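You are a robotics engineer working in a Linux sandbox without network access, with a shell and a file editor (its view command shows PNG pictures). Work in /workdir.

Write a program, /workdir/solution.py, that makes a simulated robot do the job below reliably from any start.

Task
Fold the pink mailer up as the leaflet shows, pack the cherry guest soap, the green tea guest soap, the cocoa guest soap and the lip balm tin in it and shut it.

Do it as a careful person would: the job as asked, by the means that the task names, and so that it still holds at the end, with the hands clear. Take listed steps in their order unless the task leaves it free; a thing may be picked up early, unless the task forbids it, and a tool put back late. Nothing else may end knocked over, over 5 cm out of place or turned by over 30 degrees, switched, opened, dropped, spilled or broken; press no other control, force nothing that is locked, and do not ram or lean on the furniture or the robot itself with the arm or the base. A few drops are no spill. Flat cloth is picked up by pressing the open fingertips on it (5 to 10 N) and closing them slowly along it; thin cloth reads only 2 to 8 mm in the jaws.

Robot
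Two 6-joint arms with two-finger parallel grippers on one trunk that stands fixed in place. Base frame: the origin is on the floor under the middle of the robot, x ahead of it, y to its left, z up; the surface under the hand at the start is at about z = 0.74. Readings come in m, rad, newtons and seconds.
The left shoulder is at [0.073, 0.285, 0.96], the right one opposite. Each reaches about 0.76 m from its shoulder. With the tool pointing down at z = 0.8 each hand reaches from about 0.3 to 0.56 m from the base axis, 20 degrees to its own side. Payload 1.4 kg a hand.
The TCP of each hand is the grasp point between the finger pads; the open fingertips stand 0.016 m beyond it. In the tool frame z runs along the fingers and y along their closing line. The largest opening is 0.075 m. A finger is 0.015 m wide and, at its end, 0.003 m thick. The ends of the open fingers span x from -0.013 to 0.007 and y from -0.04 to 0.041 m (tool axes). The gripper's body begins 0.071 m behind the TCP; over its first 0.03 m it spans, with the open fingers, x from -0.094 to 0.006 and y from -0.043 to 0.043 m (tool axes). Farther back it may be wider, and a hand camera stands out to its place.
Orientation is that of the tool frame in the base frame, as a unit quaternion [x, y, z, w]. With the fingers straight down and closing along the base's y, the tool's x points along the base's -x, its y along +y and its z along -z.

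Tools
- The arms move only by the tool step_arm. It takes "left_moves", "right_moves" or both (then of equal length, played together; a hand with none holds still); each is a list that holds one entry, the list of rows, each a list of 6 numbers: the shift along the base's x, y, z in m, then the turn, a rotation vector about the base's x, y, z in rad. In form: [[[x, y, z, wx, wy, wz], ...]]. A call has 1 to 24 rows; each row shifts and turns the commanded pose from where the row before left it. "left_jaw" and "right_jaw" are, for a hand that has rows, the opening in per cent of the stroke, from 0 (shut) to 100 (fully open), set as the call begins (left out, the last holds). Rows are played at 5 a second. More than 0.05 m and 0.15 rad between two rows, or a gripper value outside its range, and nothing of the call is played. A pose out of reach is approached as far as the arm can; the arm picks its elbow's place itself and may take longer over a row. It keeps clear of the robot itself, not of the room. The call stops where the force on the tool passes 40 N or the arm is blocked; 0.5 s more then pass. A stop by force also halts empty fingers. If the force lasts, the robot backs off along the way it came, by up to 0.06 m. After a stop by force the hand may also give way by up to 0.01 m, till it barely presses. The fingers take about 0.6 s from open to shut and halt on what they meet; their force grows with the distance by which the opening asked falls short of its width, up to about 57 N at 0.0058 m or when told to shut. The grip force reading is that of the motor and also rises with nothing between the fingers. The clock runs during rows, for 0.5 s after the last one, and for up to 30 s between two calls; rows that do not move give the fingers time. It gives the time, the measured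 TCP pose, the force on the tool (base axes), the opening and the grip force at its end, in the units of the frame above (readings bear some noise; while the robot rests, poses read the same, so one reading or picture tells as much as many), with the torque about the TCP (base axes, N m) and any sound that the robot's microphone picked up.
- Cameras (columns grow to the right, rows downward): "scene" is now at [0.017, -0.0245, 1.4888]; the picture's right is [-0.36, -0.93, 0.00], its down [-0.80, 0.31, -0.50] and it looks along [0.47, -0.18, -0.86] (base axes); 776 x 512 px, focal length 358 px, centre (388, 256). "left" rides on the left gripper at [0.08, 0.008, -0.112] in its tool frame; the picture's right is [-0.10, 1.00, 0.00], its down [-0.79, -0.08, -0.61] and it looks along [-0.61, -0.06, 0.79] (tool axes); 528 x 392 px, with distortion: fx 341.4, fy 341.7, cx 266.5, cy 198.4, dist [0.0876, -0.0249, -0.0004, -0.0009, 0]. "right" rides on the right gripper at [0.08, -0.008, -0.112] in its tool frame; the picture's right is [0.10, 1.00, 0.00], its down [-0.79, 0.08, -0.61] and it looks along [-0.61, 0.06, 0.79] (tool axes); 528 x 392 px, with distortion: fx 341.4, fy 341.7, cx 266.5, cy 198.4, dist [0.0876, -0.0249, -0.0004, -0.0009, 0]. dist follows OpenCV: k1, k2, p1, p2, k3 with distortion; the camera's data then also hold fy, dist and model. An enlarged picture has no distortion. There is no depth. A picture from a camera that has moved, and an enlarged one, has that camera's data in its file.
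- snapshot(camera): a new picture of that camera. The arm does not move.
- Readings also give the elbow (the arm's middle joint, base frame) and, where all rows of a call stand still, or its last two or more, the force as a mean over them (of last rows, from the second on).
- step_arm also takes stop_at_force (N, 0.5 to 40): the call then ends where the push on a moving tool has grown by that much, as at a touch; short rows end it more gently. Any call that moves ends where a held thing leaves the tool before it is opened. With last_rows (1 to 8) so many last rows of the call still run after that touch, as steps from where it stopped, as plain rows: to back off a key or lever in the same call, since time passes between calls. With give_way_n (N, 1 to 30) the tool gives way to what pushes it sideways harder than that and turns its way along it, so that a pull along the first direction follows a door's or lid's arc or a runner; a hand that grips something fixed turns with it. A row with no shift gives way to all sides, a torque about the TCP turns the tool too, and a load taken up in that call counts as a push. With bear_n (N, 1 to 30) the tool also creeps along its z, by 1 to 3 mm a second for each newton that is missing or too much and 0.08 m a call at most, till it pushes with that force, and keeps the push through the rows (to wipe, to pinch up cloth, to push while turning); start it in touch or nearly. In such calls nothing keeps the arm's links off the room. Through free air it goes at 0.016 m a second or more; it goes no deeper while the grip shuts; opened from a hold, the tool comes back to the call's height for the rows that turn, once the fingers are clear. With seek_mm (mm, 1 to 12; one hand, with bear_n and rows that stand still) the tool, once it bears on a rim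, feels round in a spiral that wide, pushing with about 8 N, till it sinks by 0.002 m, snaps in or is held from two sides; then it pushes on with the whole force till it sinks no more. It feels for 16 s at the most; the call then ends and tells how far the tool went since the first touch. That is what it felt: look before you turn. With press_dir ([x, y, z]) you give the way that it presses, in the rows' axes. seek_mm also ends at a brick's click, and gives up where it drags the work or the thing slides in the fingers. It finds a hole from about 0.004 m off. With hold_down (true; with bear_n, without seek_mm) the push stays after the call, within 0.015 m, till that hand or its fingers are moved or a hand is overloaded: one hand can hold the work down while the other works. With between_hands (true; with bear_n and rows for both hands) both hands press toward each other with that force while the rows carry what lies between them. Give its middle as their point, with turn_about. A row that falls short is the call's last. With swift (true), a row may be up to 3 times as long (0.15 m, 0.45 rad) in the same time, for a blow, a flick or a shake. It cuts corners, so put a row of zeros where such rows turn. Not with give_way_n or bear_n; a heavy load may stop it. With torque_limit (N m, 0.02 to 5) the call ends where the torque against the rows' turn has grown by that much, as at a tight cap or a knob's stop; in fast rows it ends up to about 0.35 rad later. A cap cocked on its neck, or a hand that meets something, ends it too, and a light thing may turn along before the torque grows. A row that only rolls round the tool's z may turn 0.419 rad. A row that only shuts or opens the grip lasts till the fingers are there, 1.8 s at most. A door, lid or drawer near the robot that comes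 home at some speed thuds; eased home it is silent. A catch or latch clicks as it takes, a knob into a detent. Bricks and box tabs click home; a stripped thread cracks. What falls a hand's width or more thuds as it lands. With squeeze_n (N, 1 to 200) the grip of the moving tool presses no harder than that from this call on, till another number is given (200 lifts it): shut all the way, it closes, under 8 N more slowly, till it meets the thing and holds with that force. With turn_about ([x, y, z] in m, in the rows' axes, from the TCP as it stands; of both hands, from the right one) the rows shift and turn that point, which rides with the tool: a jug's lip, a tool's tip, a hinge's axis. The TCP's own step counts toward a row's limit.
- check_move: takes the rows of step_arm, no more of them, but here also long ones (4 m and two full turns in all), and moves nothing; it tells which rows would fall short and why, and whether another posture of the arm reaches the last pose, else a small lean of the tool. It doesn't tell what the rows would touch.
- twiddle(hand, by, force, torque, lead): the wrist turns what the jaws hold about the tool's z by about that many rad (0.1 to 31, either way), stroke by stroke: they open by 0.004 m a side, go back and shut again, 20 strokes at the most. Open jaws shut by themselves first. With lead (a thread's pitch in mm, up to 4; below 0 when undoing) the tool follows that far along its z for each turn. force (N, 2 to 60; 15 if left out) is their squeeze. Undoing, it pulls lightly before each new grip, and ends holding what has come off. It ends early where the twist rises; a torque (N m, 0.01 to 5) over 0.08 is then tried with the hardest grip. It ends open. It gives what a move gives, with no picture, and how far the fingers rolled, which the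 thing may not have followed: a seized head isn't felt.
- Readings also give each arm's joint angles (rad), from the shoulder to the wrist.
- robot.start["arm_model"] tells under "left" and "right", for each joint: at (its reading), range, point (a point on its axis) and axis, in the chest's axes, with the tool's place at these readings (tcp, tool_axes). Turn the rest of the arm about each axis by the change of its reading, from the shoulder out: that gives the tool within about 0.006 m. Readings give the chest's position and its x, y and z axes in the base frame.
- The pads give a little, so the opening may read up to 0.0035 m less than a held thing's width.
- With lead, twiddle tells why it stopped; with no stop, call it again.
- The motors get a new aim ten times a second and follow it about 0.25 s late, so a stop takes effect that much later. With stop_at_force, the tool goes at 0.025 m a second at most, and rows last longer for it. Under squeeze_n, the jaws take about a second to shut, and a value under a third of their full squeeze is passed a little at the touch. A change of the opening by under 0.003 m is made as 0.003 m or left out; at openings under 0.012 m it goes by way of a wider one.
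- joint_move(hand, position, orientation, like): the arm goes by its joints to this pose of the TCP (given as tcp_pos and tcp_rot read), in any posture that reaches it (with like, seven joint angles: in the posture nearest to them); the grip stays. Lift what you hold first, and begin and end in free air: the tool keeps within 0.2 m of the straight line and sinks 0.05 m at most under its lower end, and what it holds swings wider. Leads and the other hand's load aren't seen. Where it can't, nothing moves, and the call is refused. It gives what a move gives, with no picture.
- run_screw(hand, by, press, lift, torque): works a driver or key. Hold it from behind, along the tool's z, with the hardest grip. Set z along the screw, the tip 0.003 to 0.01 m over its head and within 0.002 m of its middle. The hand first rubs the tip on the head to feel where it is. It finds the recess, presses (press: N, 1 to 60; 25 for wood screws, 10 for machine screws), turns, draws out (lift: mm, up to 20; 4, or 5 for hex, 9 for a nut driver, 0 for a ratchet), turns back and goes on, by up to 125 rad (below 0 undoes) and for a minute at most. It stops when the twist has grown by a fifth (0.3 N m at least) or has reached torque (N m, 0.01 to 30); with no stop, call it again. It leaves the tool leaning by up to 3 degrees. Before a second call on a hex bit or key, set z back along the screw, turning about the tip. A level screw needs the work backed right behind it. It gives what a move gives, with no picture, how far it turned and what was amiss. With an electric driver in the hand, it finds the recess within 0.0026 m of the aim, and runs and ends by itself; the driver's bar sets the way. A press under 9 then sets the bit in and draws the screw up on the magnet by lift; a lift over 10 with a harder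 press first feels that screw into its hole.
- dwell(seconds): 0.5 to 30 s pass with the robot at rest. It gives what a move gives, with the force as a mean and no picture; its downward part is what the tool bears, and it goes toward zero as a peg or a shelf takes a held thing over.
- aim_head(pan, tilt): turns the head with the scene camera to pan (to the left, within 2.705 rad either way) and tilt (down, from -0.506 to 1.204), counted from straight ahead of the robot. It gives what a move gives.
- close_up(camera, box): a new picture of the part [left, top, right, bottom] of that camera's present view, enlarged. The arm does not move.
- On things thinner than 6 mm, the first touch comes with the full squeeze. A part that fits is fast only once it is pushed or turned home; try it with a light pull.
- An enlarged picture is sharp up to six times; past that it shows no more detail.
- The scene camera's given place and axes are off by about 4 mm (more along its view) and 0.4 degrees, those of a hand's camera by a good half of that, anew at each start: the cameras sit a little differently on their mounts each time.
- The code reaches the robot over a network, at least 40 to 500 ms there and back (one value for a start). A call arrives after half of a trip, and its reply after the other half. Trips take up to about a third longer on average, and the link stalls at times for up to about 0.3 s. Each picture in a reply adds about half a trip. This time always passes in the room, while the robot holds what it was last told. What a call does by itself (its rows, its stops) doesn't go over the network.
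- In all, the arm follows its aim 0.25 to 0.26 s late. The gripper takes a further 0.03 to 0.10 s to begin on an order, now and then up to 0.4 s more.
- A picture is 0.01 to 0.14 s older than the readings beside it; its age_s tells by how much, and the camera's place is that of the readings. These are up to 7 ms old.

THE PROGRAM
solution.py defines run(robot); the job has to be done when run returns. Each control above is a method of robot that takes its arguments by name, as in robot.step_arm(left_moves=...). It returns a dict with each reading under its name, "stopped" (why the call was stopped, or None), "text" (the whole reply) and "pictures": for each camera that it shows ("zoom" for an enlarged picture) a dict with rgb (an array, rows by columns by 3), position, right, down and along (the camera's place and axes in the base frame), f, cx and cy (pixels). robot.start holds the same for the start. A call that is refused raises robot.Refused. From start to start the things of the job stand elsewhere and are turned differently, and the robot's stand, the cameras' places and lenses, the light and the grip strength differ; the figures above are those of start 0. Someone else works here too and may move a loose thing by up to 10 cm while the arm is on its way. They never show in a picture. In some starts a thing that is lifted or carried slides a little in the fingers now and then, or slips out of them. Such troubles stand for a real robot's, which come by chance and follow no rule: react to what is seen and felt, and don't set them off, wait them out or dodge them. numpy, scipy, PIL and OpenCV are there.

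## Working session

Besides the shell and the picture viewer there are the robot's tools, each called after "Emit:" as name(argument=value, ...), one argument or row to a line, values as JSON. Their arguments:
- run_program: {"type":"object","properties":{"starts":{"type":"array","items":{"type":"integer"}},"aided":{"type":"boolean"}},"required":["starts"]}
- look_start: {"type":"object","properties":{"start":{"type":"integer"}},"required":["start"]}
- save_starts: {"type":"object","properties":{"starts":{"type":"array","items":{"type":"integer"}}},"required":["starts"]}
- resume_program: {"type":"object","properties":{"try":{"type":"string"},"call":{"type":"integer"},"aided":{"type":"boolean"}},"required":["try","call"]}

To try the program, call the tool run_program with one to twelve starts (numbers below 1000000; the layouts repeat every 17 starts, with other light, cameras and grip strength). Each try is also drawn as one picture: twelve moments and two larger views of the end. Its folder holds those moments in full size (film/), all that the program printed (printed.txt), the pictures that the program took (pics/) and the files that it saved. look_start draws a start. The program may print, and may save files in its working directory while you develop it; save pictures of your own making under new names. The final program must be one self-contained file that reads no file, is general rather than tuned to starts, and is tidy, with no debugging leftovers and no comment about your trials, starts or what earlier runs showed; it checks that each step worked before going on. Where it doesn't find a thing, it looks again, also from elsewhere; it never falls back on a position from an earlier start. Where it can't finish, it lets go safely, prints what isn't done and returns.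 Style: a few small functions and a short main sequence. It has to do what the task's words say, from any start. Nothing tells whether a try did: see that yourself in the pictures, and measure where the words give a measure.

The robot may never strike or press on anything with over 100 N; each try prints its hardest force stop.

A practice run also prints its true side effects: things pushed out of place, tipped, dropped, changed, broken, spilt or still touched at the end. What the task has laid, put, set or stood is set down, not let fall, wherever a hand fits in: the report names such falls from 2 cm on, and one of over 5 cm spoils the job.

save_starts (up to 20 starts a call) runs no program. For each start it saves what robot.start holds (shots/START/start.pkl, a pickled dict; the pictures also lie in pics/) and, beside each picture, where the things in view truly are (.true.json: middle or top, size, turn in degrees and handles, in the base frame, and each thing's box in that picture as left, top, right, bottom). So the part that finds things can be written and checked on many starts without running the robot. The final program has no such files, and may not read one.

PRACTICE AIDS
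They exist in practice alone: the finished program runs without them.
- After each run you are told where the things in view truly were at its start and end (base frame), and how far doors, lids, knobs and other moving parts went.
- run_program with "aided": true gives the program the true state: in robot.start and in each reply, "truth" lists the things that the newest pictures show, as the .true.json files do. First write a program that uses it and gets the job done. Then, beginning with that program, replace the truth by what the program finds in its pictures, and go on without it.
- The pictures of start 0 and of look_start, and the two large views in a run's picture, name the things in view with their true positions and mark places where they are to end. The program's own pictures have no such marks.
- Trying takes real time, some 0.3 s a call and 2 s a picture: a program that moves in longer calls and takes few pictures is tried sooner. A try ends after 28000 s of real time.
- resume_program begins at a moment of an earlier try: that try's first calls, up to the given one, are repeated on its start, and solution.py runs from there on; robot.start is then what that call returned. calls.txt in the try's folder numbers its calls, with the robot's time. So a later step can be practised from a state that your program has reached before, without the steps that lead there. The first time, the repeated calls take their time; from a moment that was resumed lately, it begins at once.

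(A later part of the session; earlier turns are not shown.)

Emit:
run_program(
  starts=[267,268,269,270,271,277,278,279,280,281,282,283],
)

```text
start 267: the program ran to its end; ended at 854 s after 373 calls; force stops 0; side effects: none; picture: runs/175_start267/film.png
truly, at the start (base frame, m): pink mailer middle [0.326, 0.039, 0.741], turned -133.0 degrees; cherry guest soap middle [0.286, 0.295, 0.757], turned -73.0 degrees; pink mailer inside top [0.329, 0.037, 0.743], turned -133.0 degrees; green tea guest soap middle [0.381, 0.325, 0.757], turned -73.0 degrees; cocoa guest soap middle [0.426, -0.349, 0.757], turned 67.0 degrees; lip balm tin middle [0.334, -0.31, 0.757], turned 67.0 degrees; pink mailer right lid wing middle [0.388, -0.175, 0.741], turned to 0.0 degrees (shut 90.0, open 0.0); pink mailer right back ear middle [0.308, -0.119, 0.741], turned to 0.0 degrees (shut 90.0, open 0.0); pink mailer lid middle [0.466, -0.089, 0.741], turned to 0.0 degrees (shut 90.0, open 0.0); pink mailer back wall middle [0.397, -0.025, 0.741], turned to -0.0 degrees (shut 90.0, open 0.0); pink mailer front wall middle [0.256, 0.104, 0.741], turned to 0.0 degrees (shut 90.0, open 0.0); pink mailer right outer wall middle [0.235, -0.06, 0.741], turned to 0.0 degrees (shut 90.0, open 0.0); sample board middle [0.38, -0.33, 0.744], turned 67.0 degrees; pink mailer right wall top middle [0.211, -0.085, 0.741], turned to 0.0 degrees (shut 90.0, open 0.0); pink mailer right inner wall middle [0.188, -0.111, 0.741], turned to 0.0 degrees (shut 90.0, open 0.0); pink mailer tuck flap middle [0.532, -0.15, 0.741], turned to -0.0 degrees (shut 90.0, open 0.0)
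truly, at the end (base frame, m): pink mailer middle [0.408, 0.008, 0.741], turned -103.0 degrees; cherry guest soap middle [0.286, 0.295, 0.757], turned -73.0 degrees; pink mailer inside top [0.412, 0.007, 0.743], turned -103.0 degrees; green tea guest soap middle [0.381, 0.325, 0.757], turned -73.0 degrees; cocoa guest soap middle [0.423, -0.352, 0.757], turned 72.0 degrees; lip balm tin middle [0.329, -0.32, 0.757], turned 71.0 degrees; order board middle [0.334, 0.31, 0.744], turned -73.0 degrees; sample board middle [0.376, -0.337, 0.744], turned 72.0 degrees; pink mailer left inner wall middle [0.444, 0.173, 0.802], turned to -2.1 degrees (shut 90.0, open 0.0); pink mailer right inner wall middle [0.364, -0.191, 0.742], turned to -0.0 degrees (shut 90.0, open 0.0); pink mailer left front ear middle [0.353, 0.152, 0.764], turned to -1.9 degrees (shut 90.0, open 0.0); pink mailer left wall top middle [0.443, 0.166, 0.768], turned to 59.7 degrees (shut 90.0, open 0.0); pink mailer right wall top middle [0.371, -0.158, 0.742], turned to 0.0 degrees (shut 90.0, open 0.0); pink mailer right lid wing middle [0.471, -0.124, 0.866], turned to 1.1 degrees (shut 90.0, open 0.0); pink mailer left outer wall middle [0.436, 0.138, 0.753], turned to 21.7 degrees (shut 90.0, open 0.0); pink mailer right outer wall middle [0.378, -0.124, 0.742], turned to 0.2 degrees (shut 90.0, open 0.0)
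truly, parts that move: pink mailer right lid wing turns from 90 (shut) to 0 (open) degrees: 0 at the start, 0 to 7.5 on the way, 1.1 at the end; pink mailer right back ear turns from 90 (shut) to 0 (open) degrees: 0 at the start, -6.9 to 160.7 on the way, 91.9 at the end; pink mailer lid turns from 90 (shut) to 0 (open) degrees: 0 at the start, -1.4 to 6.1 on the way, -1.2 at the end; pink mailer back wall turns from 90 (shut) to 0 (open) degrees: -0 at the start, -0 to 117.4 on the way, 79.1 at the end; pink mailer front wall turns from 90 (shut) to 0 (open) degrees: 0 at the start, 0 to 90 on the way, 49.5 at the end; pink mailer right outer wall turns from 90 (shut) to 0 (open) degrees: 0 at the start, 0 to 12.8 on the way, 0.2 at the end; pink mailer right wall top turns from 90 (shut) to 0 (open) degrees: 0 at the start, 0 to 0 on the way, 0 at the end; pink mailer right inner wall turns from 90 (shut) to 0 (open) degrees: 0 at the start, 0 to 0 on the way, -0 at the end
Trouble: the left hand is held up by the other arm.
Trouble: the left hand does not hold its wall.
Trouble: the left hand does not hold its wall.
Trouble: the left hand does not hold its wall.
Trouble: the left hand does not hold its wall.
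Not done: folding it, packing it, shutting it.

start 268: the program ran to its end; ended at 804 s after 471 calls; force stops 0; side effects: none; picture: runs/175_start268/film.png
truly, at the start (base frame, m): pink mailer middle [0.373, -0.16, 0.741], turned -86.0 degrees; cherry guest soap middle [0.438, 0.176, 0.757], turned 101.0 degrees; pink mailer inside top [0.377, -0.16, 0.743], turned -86.0 degrees; green tea guest soap middle [0.34, 0.156, 0.757], turned 101.0 degrees; cocoa guest soap middle [0.433, -0.527, 0.757], turned 73.0 degrees; lip balm tin middle [0.338, -0.497, 0.757], turned 73.0 degrees; pink mailer left front ear middle [0.269, -0.039, 0.741], turned to -0.0 degrees (shut 90.0, open 0.0); pink mailer left wall top middle [0.359, 0.01, 0.741], turned to 0.0 degrees (shut 90.0, open 0.0); pink mailer left inner wall middle [0.357, 0.044, 0.741], turned to 0.0 degrees (shut 90.0, open 0.0); pink mailer left outer wall middle [0.362, -0.025, 0.741], turned to 0.0 degrees (shut 90.0, open 0.0); pink mailer right front ear middle [0.289, -0.295, 0.741], turned to -0.0 degrees (shut 90.0, open 0.0); pink mailer right wall top middle [0.386, -0.329, 0.741], turned to 0.0 degrees (shut 90.0, open 0.0); pink mailer right inner wall middle [0.389, -0.363, 0.741], turned to 0.0 degrees (shut 90.0, open 0.0); pink mailer right outer wall middle [0.383, -0.294, 0.741], turned to 0.0 degrees (shut 90.0, open 0.0); pink mailer front wall middle [0.278, -0.167, 0.741], turned to 0.0 degrees (shut 90.0, open 0.0); pink mailer left back ear middle [0.457, -0.024, 0.741], turned to 0.0 degrees (shut 90.0, open 0.0)
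truly, at the end (base frame, m): pink mailer middle [0.364, -0.067, 0.741], turned -103.0 degrees; cherry guest soap middle [0.408, -0.03, 0.752], turned -7.0 degrees; pink mailer inside top [0.368, -0.068, 0.743], turned -103.0 degrees; green tea guest soap middle [0.348, -0.054, 0.752], turned 166.0 degrees; sample board middle [0.386, -0.512, 0.744], turned 72.0 degrees; order board middle [0.389, 0.166, 0.744], turned 101.0 degrees; pink mailer right wall top middle [0.341, -0.165, 0.805], turned to 89.9 degrees (shut 90.0, open 0.0); pink mailer right front ear middle [0.306, -0.156, 0.772], turned to 89.6 degrees (shut 90.0, open 0.0); pink mailer right outer wall middle [0.34, -0.168, 0.773], turned to 89.6 degrees (shut 90.0, open 0.0); pink mailer right inner wall middle [0.342, -0.161, 0.774], turned to 89.5 degrees (shut 90.0, open 0.0); pink mailer right lid wing middle [0.343, -0.157, 0.779], turned to 89.1 degrees (shut 90.0, open 0.0); pink mailer right back ear middle [0.375, -0.173, 0.771], turned to 89.6 degrees (shut 90.0, open 0.0); pink mailer left front ear middle [0.353, 0.039, 0.772], turned to 89.6 degrees (shut 90.0, open 0.0); pink mailer left wall top middle [0.388, 0.03, 0.805], turned to 89.9 degrees (shut 90.0, open 0.0); pink mailer left outer wall middle [0.389, 0.034, 0.773], turned to 89.6 degrees (shut 90.0, open 0.0); pink mailer left inner wall middle [0.387, 0.027, 0.773], turned to 89.4 degrees (shut 90.0, open 0.0)
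truly, parts that move: pink mailer left front ear turns from 90 (shut) to 0 (open) degrees: -0 at the start, -0 to 161.9 on the way, 89.6 at the end; pink mailer left wall top turns from 90 (shut) to 0 (open) degrees: 0 at the start, 0 to 94.4 on the way, 89.9 at the end; pink mailer left inner wall turns from 90 (shut) to 0 (open) degrees: 0 at the start, 0 to 107.6 on the way, 89.4 at the end; pink mailer left outer wall turns from 90 (shut) to 0 (open) degrees: 0 at the start, 0 to 90.5 on the way, 89.6 at the end; pink mailer right front ear turns from 90 (shut) to 0 (open) degrees: -0 at the start, -0 to 159.9 on the way, 89.6 at the end; pink mailer right wall top turns from 90 (shut) to 0 (open) degrees: 0 at the start, -1.7 to 98.5 on the way, 89.9 at the end; pink mailer right inner wall turns from 90 (shut) to 0 (open) degrees: 0 at the start, -1.5 to 108.4 on the way, 89.5 at the end; pink mailer right outer wall turns from 90 (shut) to 0 (open) degrees: 0 at the start, 0 to 90.4 on the way, 89.6 at the end
The mailer is folded, packed and shut.

start 269: the program ran to its end; ended at 864 s after 454 calls; force stops 0; side effects: none; picture: runs/175_start269/film.png
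truly, at the start (base frame, m): pink mailer middle [0.412, -0.109, 0.741], turned -109.0 degrees; cherry guest soap middle [0.509, 0.232, 0.757], turned 64.0 degrees; pink mailer inside top [0.416, -0.11, 0.743], turned -109.0 degrees; green tea guest soap middle [0.419, 0.276, 0.757], turned 64.0 degrees; cocoa guest soap middle [0.371, -0.4, 0.757], turned -90.0 degrees; lip balm tin middle [0.471, -0.4, 0.757], turned -90.0 degrees; pink mailer left front ear middle [0.365, 0.044, 0.741], turned to -0.0 degrees (shut 90.0, open 0.0); pink mailer front wall middle [0.322, -0.077, 0.741], turned to 0.0 degrees (shut 90.0, open 0.0); pink mailer right front ear middle [0.28, -0.199, 0.741], turned to -0.0 degrees (shut 90.0, open 0.0); pink mailer left outer wall middle [0.456, 0.019, 0.741], turned to 0.0 degrees (shut 90.0, open 0.0); pink mailer left wall top middle [0.468, 0.051, 0.741], turned to 0.0 degrees (shut 90.0, open 0.0); pink mailer right outer wall middle [0.367, -0.236, 0.741], turned to 0.0 degrees (shut 90.0, open 0.0); pink mailer left inner wall middle [0.479, 0.084, 0.741], turned to 0.0 degrees (shut 90.0, open 0.0); pink mailer right wall top middle [0.356, -0.269, 0.741], turned to 0.0 degrees (shut 90.0, open 0.0); pink mailer right inner wall middle [0.344, -0.302, 0.741], turned to 0.0 degrees (shut 90.0, open 0.0); pink mailer right back ear middle [0.458, -0.261, 0.741], turned to 0.0 degrees (shut 90.0, open 0.0)
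truly, at the end (base frame, m): pink mailer middle [0.373, -0.059, 0.741], turned -102.0 degrees; pink mailer inside top [0.377, -0.06, 0.743], turned -102.0 degrees; green tea guest soap middle [0.356, -0.045, 0.752], turned -11.0 degrees; sample board middle [0.421, -0.4, 0.744], turned -90.0 degrees; order board middle [0.464, 0.254, 0.744], turned 64.0 degrees; pink mailer right wall top middle [0.352, -0.157, 0.805], turned to 89.8 degrees (shut 90.0, open 0.0); pink mailer right front ear middle [0.317, -0.149, 0.772], turned to 89.6 degrees (shut 90.0, open 0.0); pink mailer right outer wall middle [0.352, -0.16, 0.773], turned to 89.6 degrees (shut 90.0, open 0.0); pink mailer right lid wing middle [0.354, -0.149, 0.779], turned to 89.1 degrees (shut 90.0, open 0.0); pink mailer right back ear middle [0.386, -0.164, 0.771], turned to 89.6 degrees (shut 90.0, open 0.0); pink mailer left wall top middle [0.395, 0.039, 0.805], turned to 89.5 degrees (shut 90.0, open 0.0); pink mailer left front ear middle [0.36, 0.047, 0.772], turned to 89.6 degrees (shut 90.0, open 0.0); pink mailer left outer wall middle [0.395, 0.042, 0.773], turned to 89.6 degrees (shut 90.0, open 0.0); pink mailer left inner wall middle [0.394, 0.035, 0.774], turned to 89.8 degrees (shut 90.0, open 0.0); pink mailer left lid wing middle [0.393, 0.031, 0.779], turned to 89.1 degrees (shut 90.0, open 0.0); pink mailer left back ear middle [0.428, 0.032, 0.771], turned to 89.6 degrees (shut 90.0, open 0.0)
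truly, parts that move: pink mailer left front ear turns from 90 (shut) to 0 (open) degrees: -0 at the start, -0 to 154.1 on the way, 89.6 at the end; pink mailer front wall turns from 90 (shut) to 0 (open) degrees: 0 at the start, 0 to 90.5 on the way, 89.2 at the end; pink mailer right front ear turns from 90 (shut) to 0 (open) degrees: -0 at the start, -0 to 156.5 on the way, 89.6 at the end; pink mailer left outer wall turns from 90 (shut) to 0 (open) degrees: 0 at the start, 0 to 90.4 on the way, 89.6 at the end; pink mailer left wall top turns from 90 (shut) to 0 (open) degrees: 0 at the start, 0 to 90.7 on the way, 89.5 at the end; pink mailer right outer wall turns from 90 (shut) to 0 (open) degrees: 0 at the start, 0 to 90.4 on the way, 89.6 at the end; pink mailer left inner wall turns from 90 (shut) to 0 (open) degrees: 0 at the start, 0 to 111.4 on the way, 89.8 at the end; pink mailer right wall top turns from 90 (shut) to 0 (open) degrees: 0 at the start, 0 to 98.2 on the way, 89.8 at the end
The mailer is folded, packed and shut.

start 270: the program ran to its end; ended at 731 s after 452 calls; force stops 0; side effects: none; picture: runs/175_start270/film.png
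truly, at the start (base frame, m): pink mailer middle [0.446, -0.094, 0.741], turned -62.0 degrees; cherry guest soap middle [0.39, 0.283, 0.757], turned -99.0 degrees; pink mailer inside top [0.45, -0.092, 0.743], turned -62.0 degrees; green tea guest soap middle [0.488, 0.267, 0.757], turned -99.0 degrees; cocoa guest soap middle [0.371, -0.4, 0.757], turned -90.0 degrees; lip balm tin middle [0.471, -0.4, 0.757], turned -90.0 degrees; pink mailer front wall middle [0.362, -0.139, 0.741], turned to 0.0 degrees (shut 90.0, open 0.0); pink mailer right front ear middle [0.424, -0.252, 0.741], turned to -0.0 degrees (shut 90.0, open 0.0); pink mailer left inner wall middle [0.35, 0.086, 0.741], turned to 0.0 degrees (shut 90.0, open 0.0); pink mailer left front ear middle [0.302, -0.025, 0.741], turned to -0.0 degrees (shut 90.0, open 0.0); pink mailer left wall top middle [0.366, 0.056, 0.741], turned to 0.0 degrees (shut 90.0, open 0.0); pink mailer right outer wall middle [0.51, -0.213, 0.741], turned to 0.0 degrees (shut 90.0, open 0.0); pink mailer left outer wall middle [0.382, 0.025, 0.741], turned to 0.0 degrees (shut 90.0, open 0.0); pink mailer right wall top middle [0.527, -0.244, 0.741], turned to 0.0 degrees (shut 90.0, open 0.0); pink mailer right inner wall middle [0.543, -0.274, 0.741], turned to 0.0 degrees (shut 90.0, open 0.0); pink mailer back wall middle [0.531, -0.049, 0.741], turned to -0.0 degrees (shut 90.0, open 0.0)
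truly, at the end (base frame, m): pink mailer middle [0.373, -0.038, 0.741], turned -98.0 degrees; cherry guest soap middle [0.413, 0.007, 0.752], turned 179.0 degrees; pink mailer inside top [0.377, -0.039, 0.743], turned -98.0 degrees; green tea guest soap middle [0.354, -0.025, 0.752], turned 173.0 degrees; order board middle [0.439, 0.275, 0.744], turned -99.0 degrees; sample board middle [0.421, -0.4, 0.744], turned -90.0 degrees; pink mailer left wall top middle [0.386, 0.061, 0.804], turned to 90.5 degrees (shut 90.0, open 0.0); pink mailer left front ear middle [0.351, 0.066, 0.772], turned to 89.6 degrees (shut 90.0, open 0.0); pink mailer right wall top middle [0.36, -0.137, 0.804], turned to 93.8 degrees (shut 90.0, open 0.0); pink mailer left outer wall middle [0.387, 0.065, 0.773], turned to 89.6 degrees (shut 90.0, open 0.0); pink mailer right front ear middle [0.324, -0.132, 0.772], turned to 89.6 degrees (shut 90.0, open 0.0); pink mailer left inner wall middle [0.386, 0.058, 0.773], turned to 88.9 degrees (shut 90.0, open 0.0); pink mailer right outer wall middle [0.359, -0.141, 0.773], turned to 89.6 degrees (shut 90.0, open 0.0); pink mailer left lid wing middle [0.385, 0.054, 0.779], turned to 89.1 degrees (shut 90.0, open 0.0); pink mailer right inner wall middle [0.36, -0.134, 0.773], turned to 85.5 degrees (shut 90.0, open 0.0); pink mailer right lid wing middle [0.36, -0.13, 0.779], turned to 89.0 degrees (shut 90.0, open 0.0)
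truly, parts that move: pink mailer front wall turns from 90 (shut) to 0 (open) degrees: 0 at the start, 0 to 91.5 on the way, 89.2 at the end; pink mailer right front ear turns from 90 (shut) to 0 (open) degrees: -0 at the start, -0 to 156.4 on the way, 89.6 at the end; pink mailer left inner wall turns from 90 (shut) to 0 (open) degrees: 0 at the start, -1.4 to 108.6 on the way, 88.9 at the end; pink mailer left front ear turns from 90 (shut) to 0 (open) degrees: -0 at the start, -0 to 160.5 on the way, 89.6 at the end; pink mailer left wall top turns from 90 (shut) to 0 (open) degrees: 0 at the start, -1.5 to 98.4 on the way, 90.5 at the end; pink mailer right outer wall turns from 90 (shut) to 0 (open) degrees: 0 at the start, 0 to 90.4 on the way, 89.6 at the end; pink mailer left outer wall turns from 90 (shut) to 0 (open) degrees: 0 at the start, 0 to 90.4 on the way, 89.6 at the end; pink mailer right wall top turns from 90 (shut) to 0 (open) degrees: 0 at the start, 0 to 94.9 on the way, 93.8 at the end
The mailer is folded, packed and shut.

start 271: the program ran to its end; ended at 901 s after 509 calls; force stops 0; side effects: none; picture: runs/175_start271/film.png
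truly, at the start (base frame, m): pink mailer middle [0.442, -0.138, 0.741], turned -94.0 degrees; cherry guest soap middle [0.439, 0.205, 0.757], turned -110.0 degrees; pink mailer inside top [0.446, -0.138, 0.743], turned -94.0 degrees; green tea guest soap middle [0.533, 0.172, 0.757], turned -110.0 degrees; cocoa guest soap middle [0.421, -0.45, 0.757], turned -90.0 degrees; lip balm tin middle [0.521, -0.45, 0.757], turned -90.0 degrees; pink mailer left front ear middle [0.358, -0.003, 0.741], turned to -0.0 degrees (shut 90.0, open 0.0); pink mailer left wall top middle [0.455, 0.031, 0.741], turned to 0.0 degrees (shut 90.0, open 0.0); pink mailer left inner wall middle [0.458, 0.065, 0.741], turned to 0.0 degrees (shut 90.0, open 0.0); pink mailer left outer wall middle [0.452, -0.004, 0.741], turned to 0.0 degrees (shut 90.0, open 0.0); pink mailer front wall middle [0.347, -0.131, 0.741], turned to 0.0 degrees (shut 90.0, open 0.0); order board middle [0.486, 0.189, 0.744], turned -110.0 degrees; sample board middle [0.471, -0.45, 0.744], turned -90.0 degrees; pink mailer left back ear middle [0.546, -0.017, 0.741], turned to 0.0 degrees (shut 90.0, open 0.0); pink mailer right inner wall middle [0.427, -0.342, 0.741], turned to 0.0 degrees (shut 90.0, open 0.0); pink mailer right front ear middle [0.339, -0.259, 0.741], turned to -0.0 degrees (shut 90.0, open 0.0)
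truly, at the end (base frame, m): pink mailer middle [0.394, -0.06, 0.741], turned -102.0 degrees; cherry guest soap middle [0.436, -0.014, 0.752], turned 164.0 degrees; green tea guest soap middle [0.385, -0.046, 0.752], turned 174.0 degrees; sample board middle [0.471, -0.45, 0.744], turned -90.0 degrees; order board middle [0.486, 0.189, 0.744], turned -110.0 degrees; pink mailer right wall top middle [0.372, -0.158, 0.805], turned to 89.0 degrees (shut 90.0, open 0.0); pink mailer right front ear middle [0.338, -0.151, 0.772], turned to 89.6 degrees (shut 90.0, open 0.0); pink mailer right outer wall middle [0.372, -0.162, 0.773], turned to 89.6 degrees (shut 90.0, open 0.0); pink mailer right inner wall middle [0.373, -0.155, 0.774], turned to 90.4 degrees (shut 90.0, open 0.0); pink mailer right lid wing middle [0.374, -0.151, 0.779], turned to 89.1 degrees (shut 90.0, open 0.0); pink mailer right back ear middle [0.406, -0.166, 0.771], turned to 89.6 degrees (shut 90.0, open 0.0); pink mailer left front ear middle [0.38, 0.045, 0.772], turned to 89.6 degrees (shut 90.0, open 0.0); pink mailer left wall top middle [0.415, 0.038, 0.804], turned to 90.7 degrees (shut 90.0, open 0.0); pink mailer left outer wall middle [0.416, 0.041, 0.773], turned to 89.6 degrees (shut 90.0, open 0.0); pink mailer left inner wall middle [0.414, 0.034, 0.773], turned to 88.7 degrees (shut 90.0, open 0.0); pink mailer left lid wing middle [0.413, 0.03, 0.779], turned to 89.1 degrees (shut 90.0, open 0.0)
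truly, parts that move: pink mailer left front ear turns from 90 (shut) to 0 (open) degrees: -0 at the start, -0 to 156.6 on the way, 89.6 at the end; pink mailer left wall top turns from 90 (shut) to 0 (open) degrees: 0 at the start, -1.1 to 98.4 on the way, 90.7 at the end; pink mailer left inner wall turns from 90 (shut) to 0 (open) degrees: 0 at the start, -1.2 to 109.3 on the way, 88.7 at the end; pink mailer left outer wall turns from 90 (shut) to 0 (open) degrees: 0 at the start, 0 to 90.4 on the way, 89.6 at the end; pink mailer front wall turns from 90 (shut) to 0 (open) degrees: 0 at the start, 0 to 91.1 on the way, 89.2 at the end; pink mailer left back ear turns from 90 (shut) to 0 (open) degrees: 0 at the start, -0.6 to 160.9 on the way, 89.6 at the end; pink mailer right inner wall turns from 90 (shut) to 0 (open) degrees: 0 at the start, 0 to 109.3 on the way, 90.4 at the end; pink mailer right front ear turns from 90 (shut) to 0 (open) degrees: -0 at the start, -0 to 157 on the way, 89.6 at the end
Trouble: the left hand does not reach there.
The mailer is folded, packed and shut.

start 277: the program ran to its end; ended at 938 s after 521 calls; force stops 0; side effects: none; picture: runs/175_start277/film.png
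truly, at the start (base frame, m): pink mailer middle [0.294, -0.122, 0.741], turned -90.0 degrees; cherry guest soap middle [0.338, 0.173, 0.757], turned 7.0 degrees; pink mailer inside top [0.298, -0.122, 0.743], turned -90.0 degrees; green tea guest soap middle [0.326, 0.273, 0.757], turned 7.0 degrees; cocoa guest soap middle [0.441, -0.498, 0.757], turned 71.0 degrees; lip balm tin middle [0.346, -0.466, 0.757], turned 71.0 degrees; pink mailer left outer wall middle [0.294, 0.013, 0.741], turned to 0.0 degrees (shut 90.0, open 0.0); pink mailer left wall top middle [0.295, 0.048, 0.741], turned to 0.0 degrees (shut 90.0, open 0.0); pink mailer left front ear middle [0.2, 0.007, 0.741], turned to -0.0 degrees (shut 90.0, open 0.0); pink mailer left inner wall middle [0.295, 0.082, 0.741], turned to 0.0 degrees (shut 90.0, open 0.0); pink mailer left back ear middle [0.389, 0.006, 0.741], turned to 0.0 degrees (shut 90.0, open 0.0); pink mailer front wall middle [0.198, -0.121, 0.741], turned to 0.0 degrees (shut 90.0, open 0.0); pink mailer right wall top middle [0.293, -0.292, 0.741], turned to 0.0 degrees (shut 90.0, open 0.0); pink mailer right inner wall middle [0.293, -0.326, 0.741], turned to 0.0 degrees (shut 90.0, open 0.0); pink mailer right outer wall middle [0.293, -0.257, 0.741], turned to 0.0 degrees (shut 90.0, open 0.0); pink mailer back wall middle [0.389, -0.122, 0.741], turned to -0.0 degrees (shut 90.0, open 0.0)
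truly, at the end (base frame, m): pink mailer middle [0.38, -0.068, 0.741], turned -111.0 degrees; cherry guest soap middle [0.418, -0.033, 0.752], turned -22.0 degrees; pink mailer inside top [0.383, -0.069, 0.743], turned -111.0 degrees; green tea guest soap middle [0.36, -0.058, 0.752], turned -23.0 degrees; order board middle [0.332, 0.223, 0.744], turned 7.0 degrees; sample board middle [0.394, -0.482, 0.744], turned 71.0 degrees; pink mailer right wall top middle [0.343, -0.161, 0.805], turned to 88.6 degrees (shut 90.0, open 0.0); pink mailer right outer wall middle [0.342, -0.164, 0.773], turned to 89.6 degrees (shut 90.0, open 0.0); pink mailer right back ear middle [0.375, -0.173, 0.771], turned to 89.6 degrees (shut 90.0, open 0.0); pink mailer right front ear middle [0.31, -0.148, 0.772], turned to 89.6 degrees (shut 90.0, open 0.0); pink mailer right lid wing middle [0.346, -0.153, 0.779], turned to 89.1 degrees (shut 90.0, open 0.0); pink mailer left wall top middle [0.416, 0.026, 0.805], turned to 89.0 degrees (shut 90.0, open 0.0); pink mailer left outer wall middle [0.418, 0.029, 0.773], turned to 89.6 degrees (shut 90.0, open 0.0); pink mailer left inner wall middle [0.415, 0.022, 0.774], turned to 90.4 degrees (shut 90.0, open 0.0); pink mailer left lid wing middle [0.413, 0.019, 0.779], turned to 89.1 degrees (shut 90.0, open 0.0); pink mailer lid middle [0.38, -0.068, 0.802], turned to 90.9 degrees (shut 90.0, open 0.0)
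truly, parts that move: pink mailer left outer wall turns from 90 (shut) to 0 (open) degrees: 0 at the start, 0 to 90.4 on the way, 89.6 at the end; pink mailer left wall top turns from 90 (shut) to 0 (open) degrees: 0 at the start, 0 to 91.1 on the way, 89 at the end; pink mailer left front ear turns from 90 (shut) to 0 (open) degrees: -0 at the start, -0 to 158.7 on the way, 89.6 at the end; pink mailer left inner wall turns from 90 (shut) to 0 (open) degrees: 0 at the start, 0 to 120.6 on the way, 90.4 at the end; pink mailer left back ear turns from 90 (shut) to 0 (open) degrees: 0 at the start, -1.1 to 155 on the way, 89.6 at the end; pink mailer front wall turns from 90 (shut) to 0 (open) degrees: 0 at the start, 0 to 89.7 on the way, 89.2 at the end; pink mailer right wall top turns from 90 (shut) to 0 (open) degrees: 0 at the start, -1.5 to 98.3 on the way, 88.6 at the end; pink mailer right inner wall turns from 90 (shut) to 0 (open) degrees: 0 at the start, -1.5 to 109.8 on the way, 90.7 at the end
The mailer is folded, packed and shut.

start 278: the program ran to its end; ended at 795 s after 487 calls; force stops 0; side effects: none; picture: runs/175_start278/film.png
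truly, at the start (base frame, m): pink mailer middle [0.466, -0.187, 0.741], turned -92.0 degrees; cherry guest soap middle [0.435, 0.124, 0.757], turned -90.0 degrees; pink mailer inside top [0.47, -0.187, 0.743], turned -92.0 degrees; green tea guest soap middle [0.535, 0.124, 0.757], turned -90.0 degrees; cocoa guest soap middle [0.421, -0.5, 0.757], turned -90.0 degrees; lip balm tin middle [0.521, -0.5, 0.757], turned -90.0 degrees; pink mailer left front ear middle [0.377, -0.055, 0.741], turned to -0.0 degrees (shut 90.0, open 0.0); pink mailer right front ear middle [0.367, -0.312, 0.741], turned to -0.0 degrees (shut 90.0, open 0.0); pink mailer front wall middle [0.371, -0.183, 0.741], turned to 0.0 degrees (shut 90.0, open 0.0); pink mailer right outer wall middle [0.461, -0.322, 0.741], turned to 0.0 degrees (shut 90.0, open 0.0); pink mailer right wall top middle [0.46, -0.356, 0.741], turned to 0.0 degrees (shut 90.0, open 0.0); pink mailer left wall top middle [0.473, -0.017, 0.741], turned to 0.0 degrees (shut 90.0, open 0.0); pink mailer left inner wall middle [0.474, 0.017, 0.741], turned to 0.0 degrees (shut 90.0, open 0.0); pink mailer left outer wall middle [0.471, -0.052, 0.741], turned to 0.0 degrees (shut 90.0, open 0.0); pink mailer right inner wall middle [0.458, -0.391, 0.741], turned to 0.0 degrees (shut 90.0, open 0.0); order board middle [0.485, 0.124, 0.744], turned -90.0 degrees
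truly, at the end (base frame, m): pink mailer middle [0.388, -0.067, 0.741], turned -98.0 degrees; cherry guest soap middle [0.427, -0.018, 0.752], turned 168.0 degrees; pink mailer inside top [0.392, -0.068, 0.743], turned -98.0 degrees; pink mailer right wall top middle [0.375, -0.167, 0.804], turned to 92.7 degrees (shut 90.0, open 0.0); pink mailer right front ear middle [0.339, -0.162, 0.772], turned to 89.6 degrees (shut 90.0, open 0.0); sample board middle [0.471, -0.5, 0.744], turned -90.0 degrees; pink mailer right outer wall middle [0.374, -0.17, 0.773], turned to 89.6 degrees (shut 90.0, open 0.0); pink mailer right inner wall middle [0.375, -0.163, 0.773], turned to 86.6 degrees (shut 90.0, open 0.0); pink mailer right lid wing middle [0.375, -0.159, 0.779], turned to 89.0 degrees (shut 90.0, open 0.0); pink mailer right back ear middle [0.409, -0.171, 0.771], turned to 89.6 degrees (shut 90.0, open 0.0); order board middle [0.484, 0.126, 0.744], turned -89.0 degrees; pink mailer left wall top middle [0.402, 0.032, 0.805], turned to 90.3 degrees (shut 90.0, open 0.0); pink mailer left front ear middle [0.366, 0.037, 0.772], turned to 89.6 degrees (shut 90.0, open 0.0); pink mailer left outer wall middle [0.402, 0.035, 0.773], turned to 89.6 degrees (shut 90.0, open 0.0); pink mailer left inner wall middle [0.401, 0.028, 0.773], turned to 89.0 degrees (shut 90.0, open 0.0); pink mailer left lid wing middle [0.4, 0.024, 0.779], turned to 89.1 degrees (shut 90.0, open 0.0)
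truly, parts that move: pink mailer left front ear turns from 90 (shut) to 0 (open) degrees: -0 at the start, -0 to 154.1 on the way, 89.6 at the end; pink mailer right front ear turns from 90 (shut) to 0 (open) degrees: -0 at the start, -0 to 159.9 on the way, 89.6 at the end; pink mailer front wall turns from 90 (shut) to 0 (open) degrees: 0 at the start, 0 to 92.1 on the way, 89.2 at the end; pink mailer right outer wall turns from 90 (shut) to 0 (open) degrees: 0 at the start, 0 to 90.4 on the way, 89.6 at the end; pink mailer right wall top turns from 90 (shut) to 0 (open) degrees: 0 at the start, -2 to 98.4 on the way, 92.7 at the end; pink mailer left wall top turns from 90 (shut) to 0 (open) degrees: 0 at the start, -1.4 to 97.5 on the way, 90.3 at the end; pink mailer left inner wall turns from 90 (shut) to 0 (open) degrees: 0 at the start, -1.2 to 109.5 on the way, 89 at the end; pink mailer left outer wall turns from 90 (shut) to 0 (open) degrees: 0 at the start, 0 to 90.4 on the way, 89.6 at the end
The mailer is folded, packed and shut.

start 279: the program ran to its end; ended at 810 s after 477 calls; force stops 0; side effects: none; picture: runs/175_start279/film.png
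truly, at the start (base frame, m): pink mailer middle [0.3, -0.036, 0.741], turned -110.0 degrees; cherry guest soap middle [0.339, 0.345, 0.757], turned -121.0 degrees; pink mailer inside top [0.304, -0.038, 0.743], turned -110.0 degrees; green tea guest soap middle [0.425, 0.295, 0.757], turned -121.0 degrees; cocoa guest soap middle [0.401, -0.391, 0.757], turned 77.0 degrees; pink mailer left outer wall middle [0.346, 0.091, 0.741], turned to 0.0 degrees (shut 90.0, open 0.0); pink mailer right back ear middle [0.345, -0.189, 0.741], turned to 0.0 degrees (shut 90.0, open 0.0); pink mailer left wall top middle [0.358, 0.124, 0.741], turned to 0.0 degrees (shut 90.0, open 0.0); pink mailer left front ear middle [0.255, 0.117, 0.741], turned to -0.0 degrees (shut 90.0, open 0.0); pink mailer left inner wall middle [0.369, 0.156, 0.741], turned to 0.0 degrees (shut 90.0, open 0.0); pink mailer right lid wing middle [0.441, -0.209, 0.741], turned to 0.0 degrees (shut 90.0, open 0.0); pink mailer back wall middle [0.39, -0.069, 0.741], turned to -0.0 degrees (shut 90.0, open 0.0); pink mailer right outer wall middle [0.255, -0.163, 0.741], turned to 0.0 degrees (shut 90.0, open 0.0); pink mailer left back ear middle [0.432, 0.053, 0.741], turned to 0.0 degrees (shut 90.0, open 0.0); pink mailer right wall top middle [0.243, -0.196, 0.741], turned to 0.0 degrees (shut 90.0, open 0.0); pink mailer lid middle [0.479, -0.1, 0.741], turned to 0.0 degrees (shut 90.0, open 0.0)
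truly, at the end (base frame, m): pink mailer middle [0.363, -0.029, 0.741], turned -98.0 degrees; pink mailer inside top [0.367, -0.03, 0.743], turned -98.0 degrees; green tea guest soap middle [0.344, -0.016, 0.752], turned 170.0 degrees; sample board middle [0.352, -0.38, 0.744], turned 77.0 degrees; order board middle [0.382, 0.32, 0.744], turned -121.0 degrees; pink mailer right wall top middle [0.348, -0.128, 0.805], turned to 89.9 degrees (shut 90.0, open 0.0); pink mailer left wall top middle [0.377, 0.07, 0.804], turned to 90.6 degrees (shut 90.0, open 0.0); pink mailer right outer wall middle [0.348, -0.131, 0.773], turned to 89.6 degrees (shut 90.0, open 0.0); pink mailer right front ear middle [0.313, -0.123, 0.772], turned to 89.6 degrees (shut 90.0, open 0.0); pink mailer right inner wall middle [0.349, -0.124, 0.774], turned to 89.5 degrees (shut 90.0, open 0.0); pink mailer right back ear middle [0.383, -0.133, 0.771], turned to 89.6 degrees (shut 90.0, open 0.0); pink mailer left outer wall middle [0.378, 0.073, 0.773], turned to 89.6 degrees (shut 90.0, open 0.0); pink mailer right lid wing middle [0.349, -0.12, 0.779], turned to 89.1 degrees (shut 90.0, open 0.0); pink mailer left inner wall middle [0.377, 0.066, 0.773], turned to 88.7 degrees (shut 90.0, open 0.0); pink mailer left lid wing middle [0.376, 0.062, 0.779], turned to 89.1 degrees (shut 90.0, open 0.0); pink mailer left back ear middle [0.412, 0.065, 0.771], turned to 89.6 degrees (shut 90.0, open 0.0)
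truly, parts that move: pink mailer left outer wall turns from 90 (shut) to 0 (open) degrees: 0 at the start, 0 to 90.4 on the way, 89.6 at the end; pink mailer right back ear turns from 90 (shut) to 0 (open) degrees: 0 at the start, -7 to 159.5 on the way, 89.6 at the end; pink mailer left wall top turns from 90 (shut) to 0 (open) degrees: 0 at the start, 0 to 98.4 on the way, 90.6 at the end; pink mailer left front ear turns from 90 (shut) to 0 (open) degrees: -0 at the start, -0 to 154.4 on the way, 89.6 at the end; pink mailer left inner wall turns from 90 (shut) to 0 (open) degrees: 0 at the start, 0 to 109.5 on the way, 88.7 at the end; pink mailer right lid wing turns from 90 (shut) to 0 (open) degrees: 0 at the start, 0 to 149.2 on the way, 89.1 at the end; pink mailer back wall turns from 90 (shut) to 0 (open) degrees: -0 at the start, -0 to 121.2 on the way, 91.2 at the end; pink mailer right outer wall turns from 90 (shut) to 0 (open) degrees: 0 at the start, 0 to 90.4 on the way, 89.6 at the end
The mailer is folded, packed and shut.

start 280: the program ran to its end; ended at 766 s after 467 calls; force stops 0; side effects: none; picture: runs/175_start280/film.png
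truly, at the start (base frame, m): pink mailer middle [0.317, -0.068, 0.741], turned -85.0 degrees; cherry guest soap middle [0.292, 0.235, 0.757], turned -107.0 degrees; pink mailer inside top [0.321, -0.067, 0.743], turned -85.0 degrees; green tea guest soap middle [0.388, 0.206, 0.757], turned -107.0 degrees; cocoa guest soap middle [0.401, -0.453, 0.757], turned 67.0 degrees; lip balm tin middle [0.309, -0.414, 0.757], turned 67.0 degrees; pink mailer right inner wall middle [0.334, -0.271, 0.741], turned to 0.0 degrees (shut 90.0, open 0.0); pink mailer right wall top middle [0.331, -0.237, 0.741], turned to 0.0 degrees (shut 90.0, open 0.0); pink mailer right outer wall middle [0.329, -0.202, 0.741], turned to 0.0 degrees (shut 90.0, open 0.0); sample board middle [0.355, -0.434, 0.744], turned 67.0 degrees; pink mailer right back ear middle [0.422, -0.188, 0.741], turned to 0.0 degrees (shut 90.0, open 0.0); pink mailer left outer wall middle [0.306, 0.067, 0.741], turned to 0.0 degrees (shut 90.0, open 0.0); pink mailer left front ear middle [0.212, 0.052, 0.741], turned to -0.0 degrees (shut 90.0, open 0.0); pink mailer right front ear middle [0.234, -0.204, 0.741], turned to -0.0 degrees (shut 90.0, open 0.0); pink mailer left wall top middle [0.303, 0.102, 0.741], turned to 0.0 degrees (shut 90.0, open 0.0); pink mailer left inner wall middle [0.3, 0.136, 0.741], turned to 0.0 degrees (shut 90.0, open 0.0)
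truly, at the end (base frame, m): pink mailer middle [0.385, -0.051, 0.741], turned -103.0 degrees; cherry guest soap middle [0.428, -0.009, 0.752], turned 175.0 degrees; pink mailer inside top [0.389, -0.052, 0.743], turned -103.0 degrees; green tea guest soap middle [0.367, -0.036, 0.752], turned 166.0 degrees; sample board middle [0.355, -0.434, 0.744], turned 67.0 degrees; order board middle [0.34, 0.221, 0.744], turned -107.0 degrees; pink mailer right wall top middle [0.363, -0.148, 0.805], turned to 90.0 degrees (shut 90.0, open 0.0); pink mailer right outer wall middle [0.362, -0.152, 0.773], turned to 89.6 degrees (shut 90.0, open 0.0); pink mailer right back ear middle [0.397, -0.156, 0.771], turned to 89.6 degrees (shut 90.0, open 0.0); pink mailer right inner wall middle [0.364, -0.145, 0.773], turned to 89.4 degrees (shut 90.0, open 0.0); pink mailer right front ear middle [0.328, -0.14, 0.772], turned to 89.6 degrees (shut 90.0, open 0.0); pink mailer right lid wing middle [0.365, -0.141, 0.779], turned to 89.1 degrees (shut 90.0, open 0.0); pink mailer left front ear middle [0.372, 0.055, 0.772], turned to 89.6 degrees (shut 90.0, open 0.0); pink mailer left wall top middle [0.407, 0.047, 0.804], turned to 90.6 degrees (shut 90.0, open 0.0); pink mailer left outer wall middle [0.408, 0.05, 0.773], turned to 89.6 degrees (shut 90.0, open 0.0); pink mailer left inner wall middle [0.406, 0.043, 0.773], turned to 88.7 degrees (shut 90.0, open 0.0)
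truly, parts that move: pink mailer right inner wall turns from 90 (shut) to 0 (open) degrees: 0 at the start, -1.5 to 108.6 on the way, 89.4 at the end; pink mailer right wall top turns from 90 (shut) to 0 (open) degrees: 0 at the start, -1.5 to 98.4 on the way, 90 at the end; pink mailer right outer wall turns from 90 (shut) to 0 (open) degrees: 0 at the start, 0 to 90.4 on the way, 89.6 at the end; pink mailer right back ear turns from 90 (shut) to 0 (open) degrees: 0 at the start, -4.7 to 155.6 on the way, 89.6 at the end; pink mailer left outer wall turns from 90 (shut) to 0 (open) degrees: 0 at the start, 0 to 90.4 on the way, 89.6 at the end; pink mailer left front ear turns from 90 (shut) to 0 (open) degrees: -0 at the start, -0 to 151.5 on the way, 89.6 at the end; pink mailer right front ear turns from 90 (shut) to 0 (open) degrees: -0 at the start, -0 to 158.9 on the way, 89.6 at the end; pink mailer left wall top turns from 90 (shut) to 0 (open) degrees: 0 at the start, 0 to 98.2 on the way, 90.6 at the end
The mailer is folded, packed and shut.

start 281: the program ran to its end; ended at 813 s after 494 calls; force stops 0; side effects: none; picture: runs/175_start281/film.png
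truly, at the start (base frame, m): pink mailer middle [0.384, -0.077, 0.741], turned -68.0 degrees; cherry guest soap middle [0.445, 0.204, 0.757], turned -92.0 degrees; pink mailer inside top [0.388, -0.076, 0.743], turned -68.0 degrees; green tea guest soap middle [0.545, 0.201, 0.757], turned -92.0 degrees; cocoa guest soap middle [0.438, -0.454, 0.757], turned -63.0 degrees; lip balm tin middle [0.528, -0.41, 0.757], turned -63.0 degrees; pink mailer left front ear middle [0.249, 0.007, 0.741], turned to -0.0 degrees (shut 90.0, open 0.0); pink mailer left wall top middle [0.321, 0.081, 0.741], turned to 0.0 degrees (shut 90.0, open 0.0); pink mailer left outer wall middle [0.334, 0.048, 0.741], turned to 0.0 degrees (shut 90.0, open 0.0); pink mailer left inner wall middle [0.308, 0.113, 0.741], turned to 0.0 degrees (shut 90.0, open 0.0); pink mailer left back ear middle [0.424, 0.077, 0.741], turned to 0.0 degrees (shut 90.0, open 0.0); pink mailer front wall middle [0.296, -0.112, 0.741], turned to 0.0 degrees (shut 90.0, open 0.0); pink mailer back wall middle [0.473, -0.042, 0.741], turned to -0.0 degrees (shut 90.0, open 0.0); pink mailer left lid wing middle [0.518, 0.101, 0.741], turned to 0.0 degrees (shut 90.0, open 0.0); order board middle [0.495, 0.202, 0.744], turned -92.0 degrees; sample board middle [0.483, -0.432, 0.744], turned -63.0 degrees
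truly, at the end (base frame, m): pink mailer middle [0.39, -0.038, 0.741], turned -107.0 degrees; cherry guest soap middle [0.433, -0.004, 0.752], turned 163.0 degrees; pink mailer inside top [0.394, -0.039, 0.743], turned -107.0 degrees; sample board middle [0.483, -0.432, 0.744], turned -63.0 degrees; pink mailer right wall top middle [0.36, -0.133, 0.805], turned to 90.2 degrees (shut 90.0, open 0.0); order board middle [0.495, 0.202, 0.744], turned -92.0 degrees; pink mailer right outer wall middle [0.359, -0.137, 0.773], turned to 89.6 degrees (shut 90.0, open 0.0); pink mailer right inner wall middle [0.361, -0.13, 0.773], turned to 89.2 degrees (shut 90.0, open 0.0); pink mailer right lid wing middle [0.362, -0.126, 0.779], turned to 89.1 degrees (shut 90.0, open 0.0); pink mailer right front ear middle [0.326, -0.123, 0.772], turned to 89.6 degrees (shut 90.0, open 0.0); pink mailer left front ear middle [0.386, 0.068, 0.772], turned to 89.6 degrees (shut 90.0, open 0.0); pink mailer left wall top middle [0.42, 0.058, 0.804], turned to 90.7 degrees (shut 90.0, open 0.0); pink mailer left outer wall middle [0.421, 0.061, 0.773], turned to 89.6 degrees (shut 90.0, open 0.0); pink mailer left inner wall middle [0.419, 0.054, 0.773], turned to 88.7 degrees (shut 90.0, open 0.0); pink mailer left lid wing middle [0.418, 0.05, 0.779], turned to 89.1 degrees (shut 90.0, open 0.0); pink mailer left back ear middle [0.453, 0.047, 0.771], turned to 89.6 degrees (shut 90.0, open 0.0)
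truly, parts that move: pink mailer left front ear turns from 90 (shut) to 0 (open) degrees: -0 at the start, -0 to 151.8 on the way, 89.6 at the end; pink mailer left wall top turns from 90 (shut) to 0 (open) degrees: 0 at the start, 0 to 98.4 on the way, 90.7 at the end; pink mailer left outer wall turns from 90 (shut) to 0 (open) degrees: 0 at the start, 0 to 90.4 on the way, 89.6 at the end; pink mailer left inner wall turns from 90 (shut) to 0 (open) degrees: 0 at the start, 0 to 109.9 on the way, 88.7 at the end; pink mailer left back ear turns from 90 (shut) to 0 (open) degrees: 0 at the start, -0.9 to 155.6 on the way, 89.6 at the end; pink mailer front wall turns from 90 (shut) to 0 (open) degrees: 0 at the start, 0 to 90.3 on the way, 89.2 at the end; pink mailer back wall turns from 90 (shut) to 0 (open) degrees: -0 at the start, -0 to 138.4 on the way, 91.2 at the end; pink mailer left lid wing turns from 90 (shut) to 0 (open) degrees: 0 at the start, 0 to 144.1 on the way, 89.1 at the end
The mailer is folded, packed and shut.

start 282: the program ran to its end; ended at 904 s after 466 calls; force stops 0; side effects: none; picture: runs/175_start282/film.png
truly, at the start (base frame, m): pink mailer middle [0.471, -0.1, 0.741], turned -114.0 degrees; cherry guest soap middle [0.455, 0.191, 0.757], turned -63.0 degrees; pink mailer inside top [0.475, -0.101, 0.743], turned -114.0 degrees; green tea guest soap middle [0.544, 0.237, 0.757], turned -63.0 degrees; cocoa guest soap middle [0.421, -0.45, 0.757], turned -90.0 degrees; lip balm tin middle [0.521, -0.45, 0.757], turned -90.0 degrees; pink mailer right front ear middle [0.333, -0.18, 0.741], turned to -0.0 degrees (shut 90.0, open 0.0); pink mailer right wall top middle [0.403, -0.255,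 0.741], turned to 0.0 degrees (shut 90.0, open 0.0); pink mailer right inner wall middle [0.39, -0.287, 0.741], turned to 0.0 degrees (shut 90.0, open 0.0); pink mailer right outer wall middle [0.417, -0.223, 0.741], turned to 0.0 degrees (shut 90.0, open 0.0); pink mailer left front ear middle [0.436, 0.056, 0.741], turned to -0.0 degrees (shut 90.0, open 0.0); pink mailer front wall middle [0.384, -0.062, 0.741], turned to 0.0 degrees (shut 90.0, open 0.0); pink mailer right back ear middle [0.506, -0.255, 0.741], turned to 0.0 degrees (shut 90.0, open 0.0); pink mailer left outer wall middle [0.525, 0.024, 0.741], turned to 0.0 degrees (shut 90.0, open 0.0); order board middle [0.499, 0.214, 0.744], turned -63.0 degrees; pink mailer left wall top middle [0.539, 0.056, 0.741], turned to 0.0 degrees (shut 90.0, open 0.0)
truly, at the end (base frame, m): pink mailer middle [0.43, -0.023, 0.741], turned -96.0 degrees; cherry guest soap middle [0.472, 0.029, 0.752], turned 173.0 degrees; pink mailer inside top [0.434, -0.023, 0.743], turned -96.0 degrees; green tea guest soap middle [0.414, -0.007, 0.752], turned 166.0 degrees; cocoa guest soap middle [0.453, -0.073, 0.752], turned -6.0 degrees; lip balm tin middle [0.408, -0.075, 0.752], turned -46.0 degrees; sample board middle [0.471, -0.45, 0.744], turned -90.0 degrees; pink mailer right lid wing middle [0.45, -0.119, 0.864], turned to 87.0 degrees (shut 90.0, open 0.0); pink mailer right wall top middle [0.42, -0.123, 0.805], turned to 90.0 degrees (shut 90.0, open 0.0); pink mailer right front ear middle [0.384, -0.119, 0.772], turned to 89.6 degrees (shut 90.0, open 0.0); pink mailer right outer wall middle [0.419, -0.126, 0.773], turned to 89.6 degrees (shut 90.0, open 0.0); order board middle [0.499, 0.214, 0.744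], turned -63.0 degrees; pink mailer right inner wall middle [0.42, -0.119, 0.773], turned to 89.3 degrees (shut 90.0, open 0.0); pink mailer right back ear middle [0.454, -0.126, 0.771], turned to 89.6 degrees (shut 90.0, open 0.0); pink mailer left front ear middle [0.405, 0.08, 0.772], turned to 89.6 degrees (shut 90.0, open 0.0); pink mailer left wall top middle [0.441, 0.077, 0.805], turned to 89.5 degrees (shut 90.0, open 0.0)
truly, parts that move: pink mailer right front ear turns from 90 (shut) to 0 (open) degrees: -0 at the start, -0 to 156.9 on the way, 89.6 at the end; pink mailer right wall top turns from 90 (shut) to 0 (open) degrees: 0 at the start, -1.4 to 98.2 on the way, 90 at the end; pink mailer right inner wall turns from 90 (shut) to 0 (open) degrees: 0 at the start, -1.4 to 108.2 on the way, 89.3 at the end; pink mailer right outer wall turns from 90 (shut) to 0 (open) degrees: 0 at the start, 0 to 90.4 on the way, 89.6 at the end; pink mailer left front ear turns from 90 (shut) to 0 (open) degrees: -0 at the start, -0 to 154.6 on the way, 89.6 at the end; pink mailer front wall turns from 90 (shut) to 0 (open) degrees: 0 at the start, 0 to 90.1 on the way, 89.4 at the end; pink mailer right back ear turns from 90 (shut) to 0 (open) degrees: 0 at the start, -4.8 to 162.5 on the way, 89.6 at the end; pink mailer left outer wall turns from 90 (shut) to 0 (open) degrees: 0 at the start, 0 to 90.5 on the way, 89.6 at the end
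Trouble: the right hand does not reach there.
Trouble: the right hand is held up by the other arm.
Trouble: the right hand does not reach there.
Trouble: the right hand does not reach there.
Trouble: the right hand does not reach there.
Not done: shutting it.

start 283: the program ran to its end; ended at 739 s after 442 calls; force stops 0; side effects: none; picture: runs/175_start283/film.png
truly, at the start (base frame, m): pink mailer middle [0.396, -0.042, 0.741], turned -115.0 degrees; cherry guest soap middle [0.328, 0.274, 0.757], turned -89.0 degrees; pink mailer inside top [0.4, -0.044, 0.743], turned -115.0 degrees; green tea guest soap middle [0.428, 0.276, 0.757], turned -89.0 degrees; cocoa guest soap middle [0.321, -0.35, 0.757], turned -90.0 degrees; lip balm tin middle [0.421, -0.35, 0.757], turned -90.0 degrees; pink mailer left front ear middle [0.366, 0.114, 0.741], turned to -0.0 degrees (shut 90.0, open 0.0); pink mailer front wall middle [0.31, -0.002, 0.741], turned to 0.0 degrees (shut 90.0, open 0.0); pink mailer left outer wall middle [0.454, 0.08, 0.741], turned to 0.0 degrees (shut 90.0, open 0.0); pink mailer left wall top middle [0.469, 0.111, 0.741], turned to 0.0 degrees (shut 90.0, open 0.0); pink mailer right wall top middle [0.323, -0.196, 0.741], turned to 0.0 degrees (shut 90.0, open 0.0); pink mailer right outer wall middle [0.338, -0.164, 0.741], turned to 0.0 degrees (shut 90.0, open 0.0); order board middle [0.378, 0.275, 0.744], turned -89.0 degrees; pink mailer left inner wall middle [0.483, 0.142, 0.741], turned to 0.0 degrees (shut 90.0, open 0.0); pink mailer right front ear middle [0.256, -0.118, 0.741], turned to -0.0 degrees (shut 90.0, open 0.0); pink mailer right inner wall middle [0.308, -0.227, 0.741], turned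 to 0.0 degrees (shut 90.0, open 0.0)
truly, at the end (base frame, m): pink mailer middle [0.396, -0.043, 0.741], turned -101.0 degrees; cherry guest soap middle [0.437, -0.002, 0.752], turned 176.0 degrees; pink mailer inside top [0.4, -0.044, 0.743], turned -101.0 degrees; green tea guest soap middle [0.379, -0.03, 0.752], turned 168.0 degrees; sample board middle [0.371, -0.35, 0.744], turned -90.0 degrees; order board middle [0.378, 0.275, 0.744], turned -89.0 degrees; pink mailer right wall top middle [0.378, -0.142, 0.805], turned to 89.4 degrees (shut 90.0, open 0.0); pink mailer right outer wall middle [0.377, -0.145, 0.773], turned to 89.6 degrees (shut 90.0, open 0.0); pink mailer right front ear middle [0.343, -0.135, 0.772], turned to 89.6 degrees (shut 90.0, open 0.0); pink mailer right inner wall middle [0.378, -0.138, 0.774], turned to 90.0 degrees (shut 90.0, open 0.0); pink mailer right lid wing middle [0.379, -0.134, 0.779], turned to 89.1 degrees (shut 90.0, open 0.0); pink mailer right back ear middle [0.412, -0.148, 0.771], turned to 89.6 degrees (shut 90.0, open 0.0); pink mailer left wall top middle [0.415, 0.055, 0.804], turned to 91.2 degrees (shut 90.0, open 0.0); pink mailer left front ear middle [0.38, 0.062, 0.772], turned to 89.6 degrees (shut 90.0, open 0.0); pink mailer left outer wall middle [0.416, 0.058, 0.773], turned to 89.6 degrees (shut 90.0, open 0.0); pink mailer left inner wall middle [0.414, 0.051, 0.773], turned to 88.1 degrees (shut 90.0, open 0.0)
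truly, parts that move: pink mailer left front ear turns from 90 (shut) to 0 (open) degrees: -0 at the start, -0 to 148.7 on the way, 89.6 at the end; pink mailer front wall turns from 90 (shut) to 0 (open) degrees: 0 at the start, 0 to 90.6 on the way, 89.2 at the end; pink mailer left outer wall turns from 90 (shut) to 0 (open) degrees: 0 at the start, 0 to 90.4 on the way, 89.6 at the end; pink mailer left wall top turns from 90 (shut) to 0 (open) degrees: 0 at the start, 0 to 98.4 on the way, 91.2 at the end; pink mailer right wall top turns from 90 (shut) to 0 (open) degrees: 0 at the start, 0 to 98.2 on the way, 89.4 at the end; pink mailer right outer wall turns from 90 (shut) to 0 (open) degrees: 0 at the start, 0 to 90.4 on the way, 89.6 at the end; pink mailer left inner wall turns from 90 (shut) to 0 (open) degrees: 0 at the start, 0 to 100.5 on the way, 88.1 at the end; pink mailer right front ear turns from 90 (shut) to 0 (open) degrees: -0 at the start, -0 to 156.9 on the way, 89.6 at the end
The mailer is folded, packed and shut.
```

```bash
cd /workdir && md5sum solution.py solution_174.py
```

```text
92c4f02c4ae03530ce2d31344b05dfe4  solution.py
92c4f02c4ae03530ce2d31344b05dfe4  solution_174.py
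```

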